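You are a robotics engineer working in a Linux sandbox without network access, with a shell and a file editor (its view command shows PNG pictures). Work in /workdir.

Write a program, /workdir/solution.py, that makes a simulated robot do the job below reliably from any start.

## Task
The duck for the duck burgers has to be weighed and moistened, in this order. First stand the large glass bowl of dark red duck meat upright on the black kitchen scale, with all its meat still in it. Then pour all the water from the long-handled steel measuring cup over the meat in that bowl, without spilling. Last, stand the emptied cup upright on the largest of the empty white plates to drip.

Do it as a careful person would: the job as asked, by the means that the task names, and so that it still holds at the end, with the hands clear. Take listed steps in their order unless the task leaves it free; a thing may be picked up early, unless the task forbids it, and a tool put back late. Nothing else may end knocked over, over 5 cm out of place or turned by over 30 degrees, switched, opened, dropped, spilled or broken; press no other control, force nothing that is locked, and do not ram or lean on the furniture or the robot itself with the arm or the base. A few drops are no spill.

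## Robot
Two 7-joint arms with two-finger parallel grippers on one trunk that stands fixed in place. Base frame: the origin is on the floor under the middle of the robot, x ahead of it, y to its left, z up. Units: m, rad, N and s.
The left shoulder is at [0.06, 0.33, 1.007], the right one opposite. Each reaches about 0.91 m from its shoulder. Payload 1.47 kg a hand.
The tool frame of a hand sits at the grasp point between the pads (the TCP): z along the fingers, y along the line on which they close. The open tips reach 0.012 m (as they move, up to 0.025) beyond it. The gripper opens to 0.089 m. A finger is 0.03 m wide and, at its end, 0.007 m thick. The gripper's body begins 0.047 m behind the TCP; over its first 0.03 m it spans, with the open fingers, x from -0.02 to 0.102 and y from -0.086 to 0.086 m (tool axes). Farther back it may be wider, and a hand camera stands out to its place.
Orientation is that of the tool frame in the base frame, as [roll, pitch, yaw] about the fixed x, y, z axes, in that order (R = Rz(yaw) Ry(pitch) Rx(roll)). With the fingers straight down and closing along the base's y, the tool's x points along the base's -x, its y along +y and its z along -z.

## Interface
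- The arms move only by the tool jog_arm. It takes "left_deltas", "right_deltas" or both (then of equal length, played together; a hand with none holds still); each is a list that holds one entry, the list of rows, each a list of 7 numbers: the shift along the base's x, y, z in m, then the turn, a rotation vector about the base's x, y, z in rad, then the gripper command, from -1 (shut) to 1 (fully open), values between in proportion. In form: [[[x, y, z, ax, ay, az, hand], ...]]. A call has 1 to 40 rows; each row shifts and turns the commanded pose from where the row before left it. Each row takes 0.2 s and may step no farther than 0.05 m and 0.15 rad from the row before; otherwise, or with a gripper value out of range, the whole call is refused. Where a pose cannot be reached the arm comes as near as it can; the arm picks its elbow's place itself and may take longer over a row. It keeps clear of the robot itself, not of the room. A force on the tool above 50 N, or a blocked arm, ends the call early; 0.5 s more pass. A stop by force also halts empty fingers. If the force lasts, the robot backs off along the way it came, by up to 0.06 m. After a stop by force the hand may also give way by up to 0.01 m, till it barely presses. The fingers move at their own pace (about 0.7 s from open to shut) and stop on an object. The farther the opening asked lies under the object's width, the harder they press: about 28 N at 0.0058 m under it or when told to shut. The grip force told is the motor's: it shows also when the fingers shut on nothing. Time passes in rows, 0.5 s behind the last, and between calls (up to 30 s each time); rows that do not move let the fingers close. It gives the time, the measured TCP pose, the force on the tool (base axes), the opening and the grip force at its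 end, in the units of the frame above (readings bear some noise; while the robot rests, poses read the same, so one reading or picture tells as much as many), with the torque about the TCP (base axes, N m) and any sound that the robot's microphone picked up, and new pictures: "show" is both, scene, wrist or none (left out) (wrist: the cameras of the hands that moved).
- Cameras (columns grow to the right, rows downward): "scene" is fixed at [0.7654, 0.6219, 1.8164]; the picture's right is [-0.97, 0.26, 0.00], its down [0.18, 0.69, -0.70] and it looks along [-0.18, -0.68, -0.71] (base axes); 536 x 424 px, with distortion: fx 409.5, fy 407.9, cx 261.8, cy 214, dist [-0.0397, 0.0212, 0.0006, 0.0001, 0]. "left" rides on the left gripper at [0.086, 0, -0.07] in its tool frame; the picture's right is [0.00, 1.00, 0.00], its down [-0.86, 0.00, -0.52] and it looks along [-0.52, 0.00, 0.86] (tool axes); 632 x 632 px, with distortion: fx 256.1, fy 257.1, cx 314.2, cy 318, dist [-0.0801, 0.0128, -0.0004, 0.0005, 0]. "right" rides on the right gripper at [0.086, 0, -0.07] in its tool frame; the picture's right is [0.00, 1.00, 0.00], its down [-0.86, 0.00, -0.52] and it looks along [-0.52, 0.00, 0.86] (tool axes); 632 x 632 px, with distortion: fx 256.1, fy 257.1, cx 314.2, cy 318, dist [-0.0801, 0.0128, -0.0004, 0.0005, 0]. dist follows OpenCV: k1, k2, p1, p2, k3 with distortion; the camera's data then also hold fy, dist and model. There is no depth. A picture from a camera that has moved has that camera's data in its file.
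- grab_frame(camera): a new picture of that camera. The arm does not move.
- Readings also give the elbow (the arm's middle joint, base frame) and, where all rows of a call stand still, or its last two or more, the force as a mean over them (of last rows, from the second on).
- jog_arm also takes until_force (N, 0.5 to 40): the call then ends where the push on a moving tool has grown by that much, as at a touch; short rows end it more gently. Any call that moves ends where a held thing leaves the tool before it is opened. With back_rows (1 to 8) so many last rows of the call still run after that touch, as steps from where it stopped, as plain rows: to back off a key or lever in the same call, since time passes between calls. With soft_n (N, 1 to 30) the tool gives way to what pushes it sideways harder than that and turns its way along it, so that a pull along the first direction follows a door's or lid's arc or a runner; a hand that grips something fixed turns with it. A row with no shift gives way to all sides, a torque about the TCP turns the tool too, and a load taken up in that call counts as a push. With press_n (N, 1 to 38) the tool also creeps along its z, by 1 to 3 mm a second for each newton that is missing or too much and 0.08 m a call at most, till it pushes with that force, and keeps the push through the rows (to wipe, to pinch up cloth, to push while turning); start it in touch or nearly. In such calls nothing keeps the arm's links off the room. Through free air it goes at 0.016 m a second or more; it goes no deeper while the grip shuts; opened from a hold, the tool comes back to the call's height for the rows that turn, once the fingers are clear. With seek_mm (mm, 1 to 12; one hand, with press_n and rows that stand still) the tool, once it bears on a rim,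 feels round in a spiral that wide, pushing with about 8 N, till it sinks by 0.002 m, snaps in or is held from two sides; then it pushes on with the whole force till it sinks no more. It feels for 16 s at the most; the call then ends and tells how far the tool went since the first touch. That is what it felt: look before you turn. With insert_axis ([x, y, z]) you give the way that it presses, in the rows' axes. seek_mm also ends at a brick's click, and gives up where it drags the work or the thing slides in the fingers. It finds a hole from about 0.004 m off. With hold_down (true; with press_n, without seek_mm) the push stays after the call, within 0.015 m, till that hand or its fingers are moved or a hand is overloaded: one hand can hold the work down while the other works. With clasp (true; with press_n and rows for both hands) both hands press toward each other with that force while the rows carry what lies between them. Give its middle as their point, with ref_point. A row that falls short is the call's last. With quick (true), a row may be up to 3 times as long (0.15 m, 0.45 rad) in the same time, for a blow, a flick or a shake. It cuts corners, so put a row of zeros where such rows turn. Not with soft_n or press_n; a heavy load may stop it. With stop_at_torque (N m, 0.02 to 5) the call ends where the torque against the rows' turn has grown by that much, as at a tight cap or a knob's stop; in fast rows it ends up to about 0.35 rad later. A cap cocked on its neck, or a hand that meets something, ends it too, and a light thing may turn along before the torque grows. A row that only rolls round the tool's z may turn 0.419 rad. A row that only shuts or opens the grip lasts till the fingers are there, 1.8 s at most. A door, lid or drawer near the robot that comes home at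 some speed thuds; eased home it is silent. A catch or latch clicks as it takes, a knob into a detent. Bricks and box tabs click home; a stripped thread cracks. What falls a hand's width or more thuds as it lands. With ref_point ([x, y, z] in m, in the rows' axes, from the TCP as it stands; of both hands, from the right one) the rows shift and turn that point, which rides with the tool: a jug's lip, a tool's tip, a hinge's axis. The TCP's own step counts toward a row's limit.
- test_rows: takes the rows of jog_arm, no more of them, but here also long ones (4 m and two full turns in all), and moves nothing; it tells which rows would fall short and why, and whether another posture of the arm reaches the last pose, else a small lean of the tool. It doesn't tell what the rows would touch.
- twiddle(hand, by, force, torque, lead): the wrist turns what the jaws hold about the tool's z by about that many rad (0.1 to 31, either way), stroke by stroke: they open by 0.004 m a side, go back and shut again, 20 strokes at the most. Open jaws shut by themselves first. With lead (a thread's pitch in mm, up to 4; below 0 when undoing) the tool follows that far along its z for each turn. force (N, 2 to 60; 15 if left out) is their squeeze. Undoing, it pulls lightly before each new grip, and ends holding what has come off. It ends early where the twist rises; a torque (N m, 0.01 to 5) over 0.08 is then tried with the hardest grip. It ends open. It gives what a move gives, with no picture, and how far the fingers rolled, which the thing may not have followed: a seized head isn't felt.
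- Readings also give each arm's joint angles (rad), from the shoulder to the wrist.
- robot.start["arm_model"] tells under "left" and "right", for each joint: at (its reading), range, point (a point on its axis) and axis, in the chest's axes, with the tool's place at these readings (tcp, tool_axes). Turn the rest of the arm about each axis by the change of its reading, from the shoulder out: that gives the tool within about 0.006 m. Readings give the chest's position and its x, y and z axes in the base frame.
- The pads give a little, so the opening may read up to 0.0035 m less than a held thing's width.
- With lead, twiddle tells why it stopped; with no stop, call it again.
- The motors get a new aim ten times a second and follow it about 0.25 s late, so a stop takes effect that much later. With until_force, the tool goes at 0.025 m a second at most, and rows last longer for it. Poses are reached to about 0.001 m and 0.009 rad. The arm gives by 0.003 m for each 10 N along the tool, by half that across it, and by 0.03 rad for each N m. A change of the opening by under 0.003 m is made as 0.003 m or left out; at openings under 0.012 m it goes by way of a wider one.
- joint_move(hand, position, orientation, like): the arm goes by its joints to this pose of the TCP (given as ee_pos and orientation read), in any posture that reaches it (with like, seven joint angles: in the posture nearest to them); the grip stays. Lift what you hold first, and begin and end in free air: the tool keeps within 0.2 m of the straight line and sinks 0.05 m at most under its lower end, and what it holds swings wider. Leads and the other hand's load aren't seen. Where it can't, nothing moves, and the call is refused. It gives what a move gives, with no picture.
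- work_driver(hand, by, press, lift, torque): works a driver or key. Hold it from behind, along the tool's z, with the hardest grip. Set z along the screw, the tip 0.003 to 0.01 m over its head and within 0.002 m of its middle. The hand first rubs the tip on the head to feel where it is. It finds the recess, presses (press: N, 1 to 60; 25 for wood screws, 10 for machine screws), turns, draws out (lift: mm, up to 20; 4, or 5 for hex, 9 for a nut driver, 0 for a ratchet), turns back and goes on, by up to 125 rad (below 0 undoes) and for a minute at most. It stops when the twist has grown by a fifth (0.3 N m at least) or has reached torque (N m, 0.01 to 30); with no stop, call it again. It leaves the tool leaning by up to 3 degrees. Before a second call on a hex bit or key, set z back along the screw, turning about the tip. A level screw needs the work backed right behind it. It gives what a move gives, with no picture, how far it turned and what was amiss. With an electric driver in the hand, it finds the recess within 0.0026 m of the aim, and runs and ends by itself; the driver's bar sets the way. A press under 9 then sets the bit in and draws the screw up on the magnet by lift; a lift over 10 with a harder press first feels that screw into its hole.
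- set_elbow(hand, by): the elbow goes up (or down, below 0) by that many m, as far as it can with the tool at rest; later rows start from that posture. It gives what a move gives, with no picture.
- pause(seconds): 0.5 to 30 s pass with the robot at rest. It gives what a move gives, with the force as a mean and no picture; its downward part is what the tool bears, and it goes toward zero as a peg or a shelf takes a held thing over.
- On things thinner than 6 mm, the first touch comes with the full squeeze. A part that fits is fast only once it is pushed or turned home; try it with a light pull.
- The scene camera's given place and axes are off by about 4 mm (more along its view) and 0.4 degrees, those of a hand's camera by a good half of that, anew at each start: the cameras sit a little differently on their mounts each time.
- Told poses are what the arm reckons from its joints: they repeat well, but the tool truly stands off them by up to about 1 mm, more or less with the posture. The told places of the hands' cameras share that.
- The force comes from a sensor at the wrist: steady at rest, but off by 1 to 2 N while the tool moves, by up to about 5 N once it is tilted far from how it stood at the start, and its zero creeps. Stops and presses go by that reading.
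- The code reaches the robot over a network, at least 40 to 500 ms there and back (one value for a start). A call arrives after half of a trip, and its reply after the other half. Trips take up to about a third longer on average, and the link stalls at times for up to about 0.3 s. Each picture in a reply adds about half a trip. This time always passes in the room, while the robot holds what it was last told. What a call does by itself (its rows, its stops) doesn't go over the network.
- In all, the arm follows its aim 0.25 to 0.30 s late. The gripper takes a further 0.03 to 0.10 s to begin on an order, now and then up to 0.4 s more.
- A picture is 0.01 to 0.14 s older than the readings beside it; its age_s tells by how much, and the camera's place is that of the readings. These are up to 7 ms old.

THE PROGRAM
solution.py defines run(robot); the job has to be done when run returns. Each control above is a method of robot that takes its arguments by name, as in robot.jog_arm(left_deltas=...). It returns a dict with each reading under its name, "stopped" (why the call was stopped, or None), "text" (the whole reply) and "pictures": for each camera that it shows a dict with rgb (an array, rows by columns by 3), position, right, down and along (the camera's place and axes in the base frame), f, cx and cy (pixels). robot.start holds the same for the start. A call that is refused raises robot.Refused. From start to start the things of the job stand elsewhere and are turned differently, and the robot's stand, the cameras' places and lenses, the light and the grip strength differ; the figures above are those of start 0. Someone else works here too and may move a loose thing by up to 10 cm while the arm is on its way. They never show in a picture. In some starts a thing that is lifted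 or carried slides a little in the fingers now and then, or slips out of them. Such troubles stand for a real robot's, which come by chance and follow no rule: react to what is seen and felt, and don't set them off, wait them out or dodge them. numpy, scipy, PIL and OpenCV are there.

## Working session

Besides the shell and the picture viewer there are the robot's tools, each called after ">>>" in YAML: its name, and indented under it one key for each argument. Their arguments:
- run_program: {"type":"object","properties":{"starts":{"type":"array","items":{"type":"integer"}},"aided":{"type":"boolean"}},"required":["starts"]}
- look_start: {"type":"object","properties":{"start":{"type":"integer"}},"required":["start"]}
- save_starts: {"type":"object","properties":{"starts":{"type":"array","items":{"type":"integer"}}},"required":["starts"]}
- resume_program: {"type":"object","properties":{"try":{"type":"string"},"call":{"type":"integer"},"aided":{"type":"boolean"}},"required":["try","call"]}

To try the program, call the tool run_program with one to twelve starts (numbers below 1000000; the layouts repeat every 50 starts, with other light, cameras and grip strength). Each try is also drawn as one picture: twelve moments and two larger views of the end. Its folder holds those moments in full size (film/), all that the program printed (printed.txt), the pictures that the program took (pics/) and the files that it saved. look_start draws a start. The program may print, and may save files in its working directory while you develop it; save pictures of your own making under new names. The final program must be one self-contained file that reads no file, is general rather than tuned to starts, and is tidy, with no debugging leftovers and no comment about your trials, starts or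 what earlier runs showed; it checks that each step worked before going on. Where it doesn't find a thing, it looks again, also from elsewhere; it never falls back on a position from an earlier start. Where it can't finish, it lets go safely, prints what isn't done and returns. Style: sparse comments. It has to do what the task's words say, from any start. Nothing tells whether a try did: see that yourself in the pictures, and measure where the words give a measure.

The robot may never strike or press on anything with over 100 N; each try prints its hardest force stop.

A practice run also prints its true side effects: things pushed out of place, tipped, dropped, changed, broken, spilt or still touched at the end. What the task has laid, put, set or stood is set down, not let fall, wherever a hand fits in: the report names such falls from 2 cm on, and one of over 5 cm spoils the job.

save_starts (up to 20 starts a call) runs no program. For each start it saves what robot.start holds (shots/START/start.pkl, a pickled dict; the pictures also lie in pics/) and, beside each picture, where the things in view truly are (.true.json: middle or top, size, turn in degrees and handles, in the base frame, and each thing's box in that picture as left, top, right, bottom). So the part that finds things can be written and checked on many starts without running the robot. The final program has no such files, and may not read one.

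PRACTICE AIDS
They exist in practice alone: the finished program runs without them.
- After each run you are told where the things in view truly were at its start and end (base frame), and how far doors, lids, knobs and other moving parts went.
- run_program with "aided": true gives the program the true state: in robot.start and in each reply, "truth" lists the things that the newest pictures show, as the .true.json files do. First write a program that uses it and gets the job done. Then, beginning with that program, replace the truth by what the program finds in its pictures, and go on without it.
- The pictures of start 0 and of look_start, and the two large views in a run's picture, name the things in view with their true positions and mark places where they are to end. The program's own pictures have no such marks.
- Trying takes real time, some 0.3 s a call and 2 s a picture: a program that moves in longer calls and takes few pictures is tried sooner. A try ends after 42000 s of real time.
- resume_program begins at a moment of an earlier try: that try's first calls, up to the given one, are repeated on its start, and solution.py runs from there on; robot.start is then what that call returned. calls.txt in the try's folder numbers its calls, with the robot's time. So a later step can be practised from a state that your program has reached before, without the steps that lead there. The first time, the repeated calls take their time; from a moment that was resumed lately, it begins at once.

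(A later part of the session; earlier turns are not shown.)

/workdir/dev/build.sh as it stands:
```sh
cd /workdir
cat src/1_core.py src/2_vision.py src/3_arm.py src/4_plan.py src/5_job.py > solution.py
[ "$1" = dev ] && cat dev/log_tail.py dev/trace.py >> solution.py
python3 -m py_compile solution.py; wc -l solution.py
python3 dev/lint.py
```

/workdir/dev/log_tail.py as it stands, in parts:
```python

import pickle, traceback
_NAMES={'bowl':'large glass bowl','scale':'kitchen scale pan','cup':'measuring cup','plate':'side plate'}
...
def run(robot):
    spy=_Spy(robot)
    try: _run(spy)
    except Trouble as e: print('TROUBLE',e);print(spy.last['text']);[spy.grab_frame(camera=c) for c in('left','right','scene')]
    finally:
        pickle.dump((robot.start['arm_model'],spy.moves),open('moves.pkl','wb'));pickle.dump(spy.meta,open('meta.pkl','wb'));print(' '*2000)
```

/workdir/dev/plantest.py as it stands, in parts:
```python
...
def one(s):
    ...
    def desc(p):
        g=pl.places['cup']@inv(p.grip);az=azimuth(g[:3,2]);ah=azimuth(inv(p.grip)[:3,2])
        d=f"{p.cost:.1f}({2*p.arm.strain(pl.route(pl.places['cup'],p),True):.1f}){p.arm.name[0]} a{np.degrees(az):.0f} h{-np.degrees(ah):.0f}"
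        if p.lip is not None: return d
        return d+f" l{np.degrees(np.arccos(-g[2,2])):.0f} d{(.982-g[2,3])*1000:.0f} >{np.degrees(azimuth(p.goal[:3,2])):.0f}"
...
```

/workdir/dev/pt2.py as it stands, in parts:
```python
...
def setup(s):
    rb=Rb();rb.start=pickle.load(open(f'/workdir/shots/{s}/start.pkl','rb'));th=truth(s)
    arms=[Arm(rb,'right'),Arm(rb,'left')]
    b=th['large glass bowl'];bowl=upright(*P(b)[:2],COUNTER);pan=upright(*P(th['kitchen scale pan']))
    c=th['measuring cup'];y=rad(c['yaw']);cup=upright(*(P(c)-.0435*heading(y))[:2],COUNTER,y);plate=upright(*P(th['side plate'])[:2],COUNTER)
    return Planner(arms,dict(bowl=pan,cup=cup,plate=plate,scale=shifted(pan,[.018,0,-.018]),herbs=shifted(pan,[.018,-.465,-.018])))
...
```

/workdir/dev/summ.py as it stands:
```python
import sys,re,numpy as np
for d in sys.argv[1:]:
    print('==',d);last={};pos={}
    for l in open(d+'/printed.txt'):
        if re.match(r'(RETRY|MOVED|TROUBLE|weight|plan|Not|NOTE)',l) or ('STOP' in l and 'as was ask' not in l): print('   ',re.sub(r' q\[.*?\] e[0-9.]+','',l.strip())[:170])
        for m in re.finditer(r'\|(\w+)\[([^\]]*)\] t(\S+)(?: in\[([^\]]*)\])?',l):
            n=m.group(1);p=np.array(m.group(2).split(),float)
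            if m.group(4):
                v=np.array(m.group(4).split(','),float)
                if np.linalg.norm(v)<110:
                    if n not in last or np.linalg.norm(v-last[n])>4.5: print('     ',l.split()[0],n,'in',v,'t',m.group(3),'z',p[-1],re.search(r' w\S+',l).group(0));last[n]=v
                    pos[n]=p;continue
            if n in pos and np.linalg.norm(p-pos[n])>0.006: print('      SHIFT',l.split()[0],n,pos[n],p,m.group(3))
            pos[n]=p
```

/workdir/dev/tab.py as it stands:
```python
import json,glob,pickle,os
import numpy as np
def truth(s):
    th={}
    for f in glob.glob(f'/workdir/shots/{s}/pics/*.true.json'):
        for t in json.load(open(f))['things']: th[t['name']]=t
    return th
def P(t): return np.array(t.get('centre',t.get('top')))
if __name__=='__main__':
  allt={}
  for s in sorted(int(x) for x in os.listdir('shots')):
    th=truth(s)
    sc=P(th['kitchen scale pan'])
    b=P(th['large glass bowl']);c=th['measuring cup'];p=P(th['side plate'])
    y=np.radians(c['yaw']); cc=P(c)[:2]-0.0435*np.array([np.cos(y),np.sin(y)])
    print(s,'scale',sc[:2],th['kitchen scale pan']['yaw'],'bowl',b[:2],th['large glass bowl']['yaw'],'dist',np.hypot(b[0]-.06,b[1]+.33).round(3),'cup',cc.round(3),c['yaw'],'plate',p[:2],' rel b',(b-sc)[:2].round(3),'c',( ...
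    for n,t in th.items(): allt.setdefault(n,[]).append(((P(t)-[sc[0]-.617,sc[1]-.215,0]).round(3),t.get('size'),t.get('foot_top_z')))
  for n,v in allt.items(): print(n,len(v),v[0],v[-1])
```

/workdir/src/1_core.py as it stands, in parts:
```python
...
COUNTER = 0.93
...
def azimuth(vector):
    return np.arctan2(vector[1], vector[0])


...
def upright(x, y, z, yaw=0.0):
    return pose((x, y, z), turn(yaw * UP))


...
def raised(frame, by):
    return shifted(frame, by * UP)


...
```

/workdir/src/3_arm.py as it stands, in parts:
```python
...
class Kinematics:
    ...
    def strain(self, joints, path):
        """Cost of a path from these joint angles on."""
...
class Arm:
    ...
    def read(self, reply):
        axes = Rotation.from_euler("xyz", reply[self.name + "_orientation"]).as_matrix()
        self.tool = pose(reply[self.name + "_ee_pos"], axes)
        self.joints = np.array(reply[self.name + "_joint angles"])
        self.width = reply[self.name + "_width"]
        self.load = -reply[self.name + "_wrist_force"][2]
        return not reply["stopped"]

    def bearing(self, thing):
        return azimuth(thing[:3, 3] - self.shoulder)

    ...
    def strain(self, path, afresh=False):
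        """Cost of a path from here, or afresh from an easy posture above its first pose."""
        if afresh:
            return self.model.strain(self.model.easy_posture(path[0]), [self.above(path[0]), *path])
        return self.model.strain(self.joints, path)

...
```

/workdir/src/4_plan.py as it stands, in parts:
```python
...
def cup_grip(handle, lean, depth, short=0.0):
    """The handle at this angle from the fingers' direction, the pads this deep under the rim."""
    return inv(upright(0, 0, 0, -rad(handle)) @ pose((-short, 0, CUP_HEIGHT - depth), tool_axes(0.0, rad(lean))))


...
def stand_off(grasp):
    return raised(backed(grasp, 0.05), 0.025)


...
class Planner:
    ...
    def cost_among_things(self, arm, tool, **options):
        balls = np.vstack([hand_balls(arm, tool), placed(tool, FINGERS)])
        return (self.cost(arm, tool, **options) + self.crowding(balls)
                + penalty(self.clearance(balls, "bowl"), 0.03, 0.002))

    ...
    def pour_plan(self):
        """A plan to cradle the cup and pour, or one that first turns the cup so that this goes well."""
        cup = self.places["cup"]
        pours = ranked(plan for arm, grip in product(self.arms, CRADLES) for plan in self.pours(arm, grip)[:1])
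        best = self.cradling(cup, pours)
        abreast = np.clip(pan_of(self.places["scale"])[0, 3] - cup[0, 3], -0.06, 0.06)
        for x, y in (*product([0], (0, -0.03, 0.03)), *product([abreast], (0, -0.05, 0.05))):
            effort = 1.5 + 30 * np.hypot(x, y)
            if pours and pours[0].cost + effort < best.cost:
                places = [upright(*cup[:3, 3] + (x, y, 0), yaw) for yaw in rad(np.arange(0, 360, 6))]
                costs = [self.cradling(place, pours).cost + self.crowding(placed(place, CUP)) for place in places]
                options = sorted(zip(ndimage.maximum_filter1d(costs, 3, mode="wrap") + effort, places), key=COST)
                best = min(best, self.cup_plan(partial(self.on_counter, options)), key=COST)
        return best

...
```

```bash
cd /workdir && sed -i 's/self.pours(arm, grip)\[:1\]/self.pours(arm, grip)[:4]/' src/4_plan.py && sed -i 's/if p.lip is not None: return d$/if p.lip is not None: return d+f" s{np.degrees(wrap(p.lip-ah)):.0f} as{np.degrees(p.toward-p.arm.bearing(pan)):.0f}"/' dev/plantest.py && time OMP_NUM_THREADS=1 timeout 575 python3 dev/plantest.py "range(50)" | sed -E 's/\(0\.[01]\)//g; s/ d22//g; s/\|.*( x[0-9.]+| NOPLATE).*/\1/; s/\|.* ([0-9]+s)$/\1/'
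```

```text
0 y83 5.1r a122 h-39 l5 >-51; 2.6r a-0 h-90 s75 as-15 12s
1 y-42 4.5l a-29 h-13 l5 >-71; 2.8r a6 h-90 s62 as-15 4s
2 y53 5.0l a40 h13 l5 >-103; 2.8r a-0 h-90 s62 as-15 13s
3 y78 5.0r a117 h-39 l5 >-51; 2.6r a-0 h-90 s62 as0 13s
4 y-8 4.3l a5 h-13 l5 >-53; 2.7r a24 h-90 s75 as-15 5s
5 y-104 3.1r a-14 h-90 s62 as-15 1s
6 y-17 4.3l a-4 h-13 l5 >-71; 2.6r a6 h-90 s75 as-15 7s
7 y77 4.5(1.4)r a-13 h90 s-75 as15 5s
8 y-104 2.9r a-14 h-90 s75 as-15 1s
9 y-165 4.4r a2 h-167 l25 >77; 2.6r a-0 h-90 s75 as-15 9s
10 y18 4.5l a5 h13 l5 >-97; 2.6r a6 h-90 s62 as-15 7s
11 y112 4.3l a-30 h142 l25 >-52; 2.7r a-0 h90 s-75 as15 5s
12 y93 3.0(0.2)r a3 h90 s-75 as15 1s
13 y75 3.3(0.4)r a-15 h90 s-75 as15 1s
14 y137 3.7r a47 h90 s-75 as30 1s
15 y-134 4.3r a8 h-142 l25 >52; 2.6r a-0 h-90 s75 as-15 5s
16 y-78 2.6r a12 h-90 s75 as-15 1s
17 y48 4.9l a35 h13 l5 >-109; 2.7r a-6 h-90 s62 as0 12s
18 y-104 2.8r a-14 h-90 s62 as-15 1s
19 y-99 5.7r a68 h-167 l25 >77 dy-3; 2.7r a-0 h-90 s62 as-15 8s
20 y136 3.7r a46 h90 s-75 as30 1s
21 y-178 5.8r a-11 h-167 l5 >35; 3.7r a-42 h-90 s62 as-15 31s
22 y-119 6.1r a74 h167 l25 >103 dy-3 x0.1; 2.6r a-0 h-90 s62 as-15 12s
23 y-109 2.8r a-19 h-90 s62 as-15 1s
24 y52 4.9r a13 h39 l5 >45; 3.0(0.2)r a-6 h90 s-75 as15 13s
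25 y94 4.6(1.8)r a4 h90 s-75 as15 7s
26 y-15 4.3l a-2 h-13 l5 >-77; 2.6r a-0 h-90 s62 as0 4s
27 y-17 4.4l a-4 h-13 l5 >-65; 2.7r a12 h-90 s62 as-15 4s
28 y-110 3.0r a-20 h-90 s75 as-15 1s
29 y162 4.8r a-31 h-167 l25 >65; 2.7r a-12 h-90 s75 as-15 15s
30 y-83 2.6r a7 h-90 s62 as-15 1s
31 y179 4.5r a-14 h-167 l25 >77; 2.5r a-0 h-90 s75 as-15 9s
32 y-164 4.3r a3 h-167 l5 >77; 2.6r a-0 h-90 s62 as-15 10s
33 y-138 4.4r a4 h-142 l25 >58; 2.7r a6 h-90 s75 as-15 5s
34 y-17 4.3l a22 h-39 l5 >-45; 2.6r a6 h-90 s75 as-15 7s
35 y115 5.6r a-52 h167 l25 >79; 2.9r a-24 h-90 s62 as-15 12s
36 y-6 4.6r a-19 h13 l5 >77; 2.7r a-0 h90 s-75 as15 9s
37 y-33 4.2l a6 h-39 l5 >-39; 2.6r a12 h-90 s75 as-15 4s
38 y82 5.0l a43 h39 l5 >-123; 2.5r a6 h-90 s62 as0 11s
39 y179 4.7r a-39 h-142 l5 >64; 2.6r a12 h-90 s62 as-15 4s
40 y-3 5.4l a10 h-13 l25 >-65 dy-3; 2.5r a12 h-90 s75 as-15 10s
41 y-148 5.6r a19 h-167 l25 >77 dy-3; 2.6r a-0 h-90 s75 as-15 7s
42 y-48 4.2l a-9 h-39 l5 >-39; 2.5r a12 h-90 s75 as-15 4s
43 y77 5.3r a-65 h142 l5 >110; 2.7r a-18 h-90 s62 as-15 14s
44 y-129 4.0r a-39 h-90 s75 as-15 3s
45 y0 4.6l a13 h-13 l5 >-77; 2.6r a-0 h-90 s75 as-15 8s
46 y40 4.6l a27 h13 l5 >-91; 2.6r a12 h-90 s62 as0 7s
47 y123 5.8r a-19 h142 l5 >104; 3.3r a-24 h-90 s62 as-15 16s
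48 y171 4.4r a-22 h-167 l5 >71; 2.6r a-6 h-90 s62 as-15 5s
49 y-113 3.0r a-23 h-90 s75 as-15 1s
real	3m7.099s
user	5m49.195s
sys	0m0.161s
```

```bash
cd /workdir && python3 - <<'EOF'
s=open('dev/log_tail.py').read()
s=s.replace("import pickle, traceback","import pickle, traceback, builtins\n_LOG=open('log.txt','w')\ndef print(*a):\n    builtins.print(*a,file=_LOG,flush=True)\n    if str(a[0]).startswith(('RETRY','Not','The bowl')): builtins.print(*a)")
s=s.replace(";print(' '*2000)","")
open('dev/log_tail.py','w').write(s)
s=open('dev/summ.py').read().replace("open(d+'/printed.txt')","open((glob.glob(d+'/**/log.txt',recursive=True)+[d+'/printed.txt'])[0])").replace("import sys,re","import glob,sys,re")
open('dev/summ.py','w').write(s)
EOF
sh dev/build.sh dev
```

```text
1231 solution.py
undefined set() | unused set()
bad attr set() | long []
```

>>> run_program:
  starts: [57,62,63,75,94,111,69,136]
  aided: true

```text
start 57: the program ran to its end; ended at 319 s after 158 calls; force stops 0; side effects: none; picture: runs/027_start57/film.png
truly, at the start (base frame, m): large glass bowl middle [0.92, -0.269, 0.968], turned 90.0 degrees; kitchen scale pan top [0.617, 0.215, 0.948], turned 90.0 degrees; measuring cup middle [0.555, -0.016, 0.956], turned 77.0 degrees; side plate top [0.852, -0.051, 0.936], turned -98.0 degrees; tomato ketchup bottle flip lid middle [0.565, 0.39, 1.13], turned to -0.0 degrees (shut 0.0, open 150.0); tomato ketchup bottle middle [0.565, 0.39, 1.028], turned 90.0 degrees; kitchen scale middle [0.635, 0.215, 0.939], turned 90.0 degrees
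truly, at the end (base frame, m): large glass bowl middle [0.622, 0.218, 0.986], turned 144.0 degrees; kitchen scale pan top [0.617, 0.215, 0.948], turned 90.0 degrees; measuring cup middle [0.815, -0.072, 0.962], turned -148.0 degrees; side plate top [0.852, -0.051, 0.936], turned -98.0 degrees; duck meat piece middle [0.602, 0.191, 0.991]; tomato ketchup bottle flip lid middle [0.565, 0.39, 1.13], turned to -0.0 degrees (shut 0.0, open 150.0); duck meat piece middle [0.644, 0.245, 0.989]; duck meat piece middle [0.621, 0.218, 0.966]; kitchen scale middle [0.635, 0.215, 0.939], turned 90.0 degrees; tomato ketchup bottle middle [0.565, 0.39, 1.028], turned 90.0 degrees; kitchen scale tare button middle [0.721, 0.27, 0.949], slid to -0.0 (shut 0.0, open 0.002); mild mustard bottle middle [0.56, 0.49, 1.022], turned 90.0 degrees; pepper mill middle [0.56, 0.67, 1.02], turned 90.0 degrees; bun heel middle [0.83, 0.255, 0.938]; salt shaker middle [0.56, 0.59, 0.974], turned 90.0 degrees
truly, parts that move: tomato ketchup bottle flip lid turns from 0 (shut) to 150 (open) degrees: -0 at the start, -0 to -0 on the way, -0 at the end; scoop thumb lever turns from 0 (shut) to 12 (open) degrees: -0 at the start, -0 to -0 on the way, -0 at the end; kitchen scale tare button slides from 0 (shut) to 2 (open) mm: -0 at the start, -0 to -0 on the way, -0 at the end
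RETRY advance the cup could not be taken this way
The bowl is on the scale, the water is poured and the cup is on the plate.

start 62: the program ran to its end; ended at 271 s after 139 calls; force stops 0; side effects: none; picture: runs/027_start62/film.png
truly, at the start (base frame, m): large glass bowl middle [0.92, -0.269, 0.968], turned 90.0 degrees; kitchen scale pan top [0.617, 0.215, 0.948], turned 90.0 degrees; measuring cup middle [0.636, -0.03, 0.956], turned 93.0 degrees; side plate top [0.85, 0.06, 0.936], turned 90.0 degrees; tomato ketchup bottle flip lid middle [0.565, 0.39, 1.13], turned to -0.0 degrees (shut 0.0, open 150.0)
truly, at the end (base frame, m): large glass bowl middle [0.622, 0.225, 0.986], turned 121.0 degrees; kitchen scale pan top [0.617, 0.215, 0.948], turned 90.0 degrees; measuring cup middle [0.874, 0.025, 0.962], turned -59.0 degrees; side plate top [0.85, 0.06, 0.936], turned 90.0 degrees; tomato ketchup bottle flip lid middle [0.565, 0.39, 1.13], turned to -0.0 degrees (shut 0.0, open 150.0); duck meat piece middle [0.589, 0.216, 0.991]; tomato ketchup bottle middle [0.565, 0.39, 1.028], turned 90.0 degrees; duck meat piece middle [0.652, 0.243, 0.99]; duck meat piece middle [0.621, 0.232, 0.966]; kitchen scale middle [0.635, 0.215, 0.939], turned 90.0 degrees; mild mustard bottle middle [0.56, 0.49, 1.022], turned 90.0 degrees; kitchen scale tare button middle [0.721, 0.27, 0.949], slid to -0.0 (shut 0.0, open 0.002); bun heel middle [0.83, 0.254, 0.938]
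truly, parts that move: tomato ketchup bottle flip lid turns from 0 (shut) to 150 (open) degrees: -0 at the start, -0 to -0 on the way, -0 at the end; scoop thumb lever turns from 0 (shut) to 12 (open) degrees: -0 at the start, -0 to -0 on the way, -0 at the end; kitchen scale tare button slides from 0 (shut) to 2 (open) mm: -0 at the start, -0 to -0 on the way, -0 at the end
The bowl is on the scale, the water is poured and the cup is on the plate.

start 63: the program ran to its end; ended at 444 s after 232 calls; force stops 0; side effects: none; picture: runs/027_start63/film.png
truly, at the start (base frame, m): large glass bowl middle [0.92, -0.269, 0.968], turned 90.0 degrees; kitchen scale pan top [0.617, 0.215, 0.948], turned 90.0 degrees; measuring cup middle [0.607, -0.079, 0.956], turned 75.0 degrees; side plate top [0.82, -0.011, 0.936], turned -15.0 degrees; tomato ketchup bottle flip lid middle [0.565, 0.39, 1.13], turned to -0.0 degrees (shut 0.0, open 150.0)
truly, at the end (base frame, m): large glass bowl middle [0.626, 0.218, 0.986], turned 144.0 degrees; kitchen scale pan top [0.617, 0.215, 0.948], turned 90.0 degrees; measuring cup middle [0.786, 0.014, 0.962], turned 145.0 degrees; side plate top [0.82, -0.011, 0.936], turned -15.0 degrees; tomato ketchup bottle flip lid middle [0.565, 0.39, 1.13], turned to -0.0 degrees (shut 0.0, open 150.0); duck meat piece middle [0.605, 0.191, 0.991]; tomato ketchup bottle middle [0.565, 0.39, 1.028], turned 90.0 degrees; duck meat piece middle [0.647, 0.245, 0.989]; duck meat piece middle [0.625, 0.219, 0.966]; kitchen scale middle [0.635, 0.215, 0.939], turned 90.0 degrees; kitchen scale tare button middle [0.721, 0.27, 0.949], slid to -0.0 (shut 0.0, open 0.002); mild mustard bottle middle [0.56, 0.49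, 1.022], turned 90.0 degrees; bun heel middle [0.83, 0.254, 0.938]
truly, parts that move: tomato ketchup bottle flip lid turns from 0 (shut) to 150 (open) degrees: -0 at the start, -0 to -0 on the way, -0 at the end; scoop thumb lever turns from 0 (shut) to 12 (open) degrees: -0 at the start, -0 to -0 on the way, -0 at the end; kitchen scale tare button slides from 0 (shut) to 2 (open) mm: -0 at the start, -0 to -0 on the way, -0 at the end
RETRY advance the cup could not be taken this way
RETRY advance the cup could not be taken this way
RETRY advance the cup slid in the fingers as it was lifted
The bowl is on the scale, the water is poured and the cup is on the plate.

start 75: the program ran to its end; ended at 321 s after 154 calls; force stops 0; side effects: none; picture: runs/027_start75/film.png
truly, at the start (base frame, m): large glass bowl middle [0.77, -0.219, 0.968], turned 90.0 degrees; kitchen scale pan top [0.467, 0.265, 0.948], turned 90.0 degrees; measuring cup middle [0.463, -0.024, 0.956], turned 94.0 degrees; side plate top [0.631, 0.016, 0.936], turned -174.0 degrees; tomato ketchup bottle flip lid middle [0.415, 0.44, 1.13], turned to -0.0 degrees (shut 0.0, open 150.0); kitchen scale middle [0.485, 0.265, 0.939], turned 90.0 degrees; tomato ketchup bottle middle [0.415, 0.44, 1.028], turned 90.0 degrees
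truly, at the end (base frame, m): large glass bowl middle [0.472, 0.27, 0.986], turned 172.0 degrees; kitchen scale pan top [0.467, 0.265, 0.948], turned 90.0 degrees; measuring cup middle [0.616, 0.056, 0.962], turned 116.0 degrees; side plate top [0.631, 0.016, 0.936], turned -174.0 degrees; tomato ketchup bottle flip lid middle [0.415, 0.44, 1.13], turned to -0.0 degrees (shut 0.0, open 150.0); duck meat piece middle [0.469, 0.236, 0.991]; duck meat piece middle [0.479, 0.304, 0.989]; tomato ketchup bottle middle [0.415, 0.44, 1.028], turned 90.0 degrees; duck meat piece middle [0.472, 0.27, 0.966]; kitchen scale middle [0.485, 0.265, 0.939], turned 90.0 degrees; kitchen scale tare button middle [0.571, 0.32, 0.949], slid to -0.0 (shut 0.0, open 0.002); mild mustard bottle middle [0.41, 0.54, 1.022], turned 90.0 degrees; bun heel middle [0.68, 0.304, 0.938]; processor start key middle [0.726, -0.599, 1.044], slid to -0.0 (shut 0.0, open 0.002); half burger wrapper middle [0.536, -0.679, 0.947], its own corners [[0.534, -0.663, 0.934], [0.544, -0.667, 0.936], [0.549, -0.711, 0.93], [0.542, -0.713, 0.93]], 39% lying open
truly, parts that move: tomato ketchup bottle flip lid turns from 0 (shut) to 150 (open) degrees: -0 at the start, -0 to -0 on the way, -0 at the end; scoop thumb lever turns from 0 (shut) to 12 (open) degrees: -0 at the start, -0 to -0 on the way, -0 at the end; kitchen scale tare button slides from 0 (shut) to 2 (open) mm: -0 at the start, -0 to -0 on the way, -0 at the end; processor start key slides from 0 (shut) to 2 (open) mm: -0 at the start, -0 to -0 on the way, -0 at the end
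The bowl is on the scale, the water is poured and the cup is on the plate.

start 94: the program ran to its end; ended at 298 s after 187 calls; force stops 0; side effects: none; picture: runs/027_start94/film.png
truly, at the start (base frame, m): large glass bowl middle [0.933, -0.164, 0.968], turned 98.0 degrees; kitchen scale pan top [0.617, 0.265, 0.948], turned 90.0 degrees; measuring cup middle [0.631, -0.01, 0.956], turned -129.0 degrees; side plate top [0.85, 0.11, 0.936], turned 90.0 degrees; half burger wrapper middle [0.686, -0.679, 0.947], its own corners [[0.684, -0.664, 0.934], [0.694, -0.667, 0.936], [0.698, -0.711, 0.93], [0.692, -0.713, 0.93]], 39% lying open; beef burger half middle [0.689, -0.704, 0.948]; tomato ketchup bottle flip lid middle [0.565, 0.44, 1.13], turned to -0.0 degrees (shut 0.0, open 150.0); beef burger half middle [0.69, -0.738, 0.948]
truly, at the end (base frame, m): large glass bowl middle [0.621, 0.271, 0.986], turned 133.0 degrees; kitchen scale pan top [0.617, 0.265, 0.948], turned 90.0 degrees; measuring cup middle [0.811, 0.098, 0.962], turned -162.0 degrees; side plate top [0.851, 0.11, 0.936], turned 90.0 degrees; tomato ketchup bottle flip lid middle [0.565, 0.44, 1.13], turned to -0.0 degrees (shut 0.0, open 150.0); duck meat piece middle [0.596, 0.248, 0.991]; tomato ketchup bottle middle [0.565, 0.44, 1.028], turned 90.0 degrees; duck meat piece middle [0.648, 0.292, 0.989]; duck meat piece middle [0.621, 0.271, 0.966]; kitchen scale middle [0.635, 0.265, 0.939], turned 90.0 degrees; kitchen scale tare button middle [0.721, 0.32, 0.949], slid to -0.0 (shut 0.0, open 0.002); mild mustard bottle middle [0.56, 0.54, 1.022], turned 90.0 degrees; bun heel middle [0.83, 0.304, 0.938]; salt shaker middle [0.56, 0.64, 0.974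], turned 90.0 degrees
truly, parts that move: tomato ketchup bottle flip lid turns from 0 (shut) to 150 (open) degrees: -0 at the start, -0 to -0 on the way, -0 at the end; scoop thumb lever turns from 0 (shut) to 12 (open) degrees: -0 at the start, -0 to -0 on the way, -0 at the end; kitchen scale tare button slides from 0 (shut) to 2 (open) mm: -0 at the start, -0 to -0 on the way, -0 at the end
RETRY advance the left arm was stopped on its way
RETRY advance the cup slid in the fingers as it was lifted
RETRY advance the left arm was stopped on its way
Note: the cup slipped out of the fingers.
The bowl is on the scale, the water is poured and the cup is on the plate.

start 111: the program ran to its end; ended at 266 s after 154 calls; force stops 0; side effects: none; picture: runs/027_start111/film.png
truly, at the start (base frame, m): large glass bowl middle [0.921, -0.201, 0.968], turned -1.0 degrees; kitchen scale pan top [0.617, 0.265, 0.948], turned 90.0 degrees; measuring cup middle [0.668, 0.024, 0.956], turned 112.0 degrees; side plate top [0.85, 0.11, 0.936], turned 90.0 degrees; tomato ketchup bottle flip lid middle [0.565, 0.44, 1.13], turned to -0.0 degrees (shut 0.0, open 150.0)
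truly, at the end (base frame, m): large glass bowl middle [0.621, 0.267, 0.986], turned 6.0 degrees; kitchen scale pan top [0.617, 0.265, 0.948], turned 90.0 degrees; measuring cup middle [0.817, 0.13, 0.962], turned 150.0 degrees; side plate top [0.85, 0.11, 0.936], turned 90.0 degrees; tomato ketchup bottle flip lid middle [0.565, 0.44, 1.13], turned to -0.0 degrees (shut 0.0, open 150.0); duck meat piece middle [0.619, 0.301, 0.991]; duck meat piece middle [0.624, 0.233, 0.989]; tomato ketchup bottle middle [0.565, 0.44, 1.028], turned 90.0 degrees; duck meat piece middle [0.622, 0.268, 0.966]; kitchen scale middle [0.635, 0.265, 0.939], turned 90.0 degrees; kitchen scale tare button middle [0.721, 0.32, 0.949], slid to -0.0 (shut 0.0, open 0.002); mild mustard bottle middle [0.56, 0.54, 1.022], turned 90.0 degrees; bun heel middle [0.83, 0.304, 0.938]
truly, parts that move: tomato ketchup bottle flip lid turns from 0 (shut) to 150 (open) degrees: -0 at the start, -0 to -0 on the way, -0 at the end; scoop thumb lever turns from 0 (shut) to 12 (open) degrees: -0 at the start, -0 to -0 on the way, -0 at the end; kitchen scale tare button slides from 0 (shut) to 2 (open) mm: -0 at the start, -0 to -0 on the way, -0 at the end
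The bowl is on the scale, the water is poured and the cup is on the plate.

start 69: the program ran to its end; ended at 407 s after 197 calls; force stops 0; side effects: none; picture: runs/027_start69/film.png
truly, at the start (base frame, m): large glass bowl middle [0.92, -0.319, 0.968], turned 90.0 degrees; kitchen scale pan top [0.617, 0.165, 0.948], turned 90.0 degrees; measuring cup middle [0.683, -0.033, 0.956], turned -99.0 degrees; side plate top [0.85, 0.01, 0.936], turned 90.0 degrees; tomato ketchup bottle flip lid middle [0.565, 0.34, 1.13], turned to -0.0 degrees (shut 0.0, open 150.0); tomato ketchup bottle middle [0.565, 0.34, 1.028], turned 90.0 degrees; kitchen scale middle [0.635, 0.165, 0.939], turned 90.0 degrees; mild mustard bottle middle [0.56, 0.44, 1.022], turned 90.0 degrees
truly, at the end (base frame, m): large glass bowl middle [0.623, 0.164, 0.986], turned 138.0 degrees; kitchen scale pan top [0.617, 0.165, 0.948], turned 90.0 degrees; measuring cup middle [0.867, -0.029, 0.962], turned -63.0 degrees; side plate top [0.85, 0.01, 0.936], turned 90.0 degrees; tomato ketchup bottle flip lid middle [0.565, 0.34, 1.13], turned to -0.0 degrees (shut 0.0, open 150.0); duck meat piece middle [0.606, 0.135, 0.99]; tomato ketchup bottle middle [0.565, 0.34, 1.028], turned 90.0 degrees; duck meat piece middle [0.65, 0.187, 0.99]; duck meat piece middle [0.628, 0.163, 0.966]; kitchen scale middle [0.635, 0.165, 0.939], turned 90.0 degrees; kitchen scale tare button middle [0.721, 0.22, 0.949], slid to -0.0 (shut 0.0, open 0.002); mild mustard bottle middle [0.56, 0.44, 1.022], turned 90.0 degrees; bun heel middle [0.83, 0.204, 0.938]
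truly, parts that move: tomato ketchup bottle flip lid turns from 0 (shut) to 150 (open) degrees: -0 at the start, -0 to -0 on the way, -0 at the end; scoop thumb lever turns from 0 (shut) to 12 (open) degrees: -0 at the start, -0 to -0 on the way, -0 at the end; kitchen scale tare button slides from 0 (shut) to 2 (open) mm: -0 at the start, -0 to -0 on the way, -0 at the end
RETRY advance the cup slid in the fingers as it was lifted
The bowl is on the scale, the water is poured and the cup is on the plate.

start 136: the program ran to its end; ended at 492 s after 215 calls; force stops 0; side effects: none; picture: runs/027_start136/film.png
truly, at the start (base frame, m): large glass bowl middle [0.92, -0.219, 0.968], turned 90.0 degrees; kitchen scale pan top [0.617, 0.265, 0.948], turned 90.0 degrees; measuring cup middle [0.647, -0.068, 0.956], turned -6.0 degrees; side plate top [0.85, 0.11, 0.936], turned 90.0 degrees; half burger wrapper middle [0.686, -0.679, 0.947], its own corners [[0.684, -0.664, 0.934], [0.694, -0.667, 0.936], [0.698, -0.711, 0.93], [0.692, -0.713, 0.93]], 39% lying open; beef burger half middle [0.689, -0.704, 0.948]; tomato ketchup bottle flip lid middle [0.565, 0.44, 1.13], turned to -0.0 degrees (shut 0.0, open 150.0); beef burger half middle [0.69, -0.738, 0.948]
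truly, at the end (base frame, m): large glass bowl middle [0.622, 0.273, 0.986], turned 129.0 degrees; kitchen scale pan top [0.617, 0.265, 0.948], turned 90.0 degrees; measuring cup middle [0.814, 0.129, 0.962], turned 152.0 degrees; side plate top [0.85, 0.11, 0.936], turned 90.0 degrees; tomato ketchup bottle flip lid middle [0.565, 0.44, 1.13], turned to -0.0 degrees (shut 0.0, open 150.0); duck meat piece middle [0.595, 0.253, 0.991]; tomato ketchup bottle middle [0.565, 0.44, 1.028], turned 90.0 degrees; duck meat piece middle [0.65, 0.294, 0.989]; duck meat piece middle [0.621, 0.274, 0.966]; kitchen scale middle [0.635, 0.265, 0.939], turned 90.0 degrees; kitchen scale tare button middle [0.721, 0.32, 0.949], slid to -0.0 (shut 0.0, open 0.002); mild mustard bottle middle [0.56, 0.54, 1.022], turned 90.0 degrees; bun heel middle [0.83, 0.304, 0.938]; salt shaker middle [0.56, 0.64, 0.974], turned 90.0 degrees
truly, parts that move: tomato ketchup bottle flip lid turns from 0 (shut) to 150 (open) degrees: -0 at the start, -0 to -0 on the way, -0 at the end; scoop thumb lever turns from 0 (shut) to 12 (open) degrees: -0 at the start, -0 to -0 on the way, -0 at the end; kitchen scale tare button slides from 0 (shut) to 2 (open) mm: -0 at the start, -0 to -0 on the way, -0 at the end
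RETRY advance the cup could not be taken this way
RETRY advance the plate is out of this hand's reach
The bowl is on the scale, the water is poured and the cup is on the plate.
```

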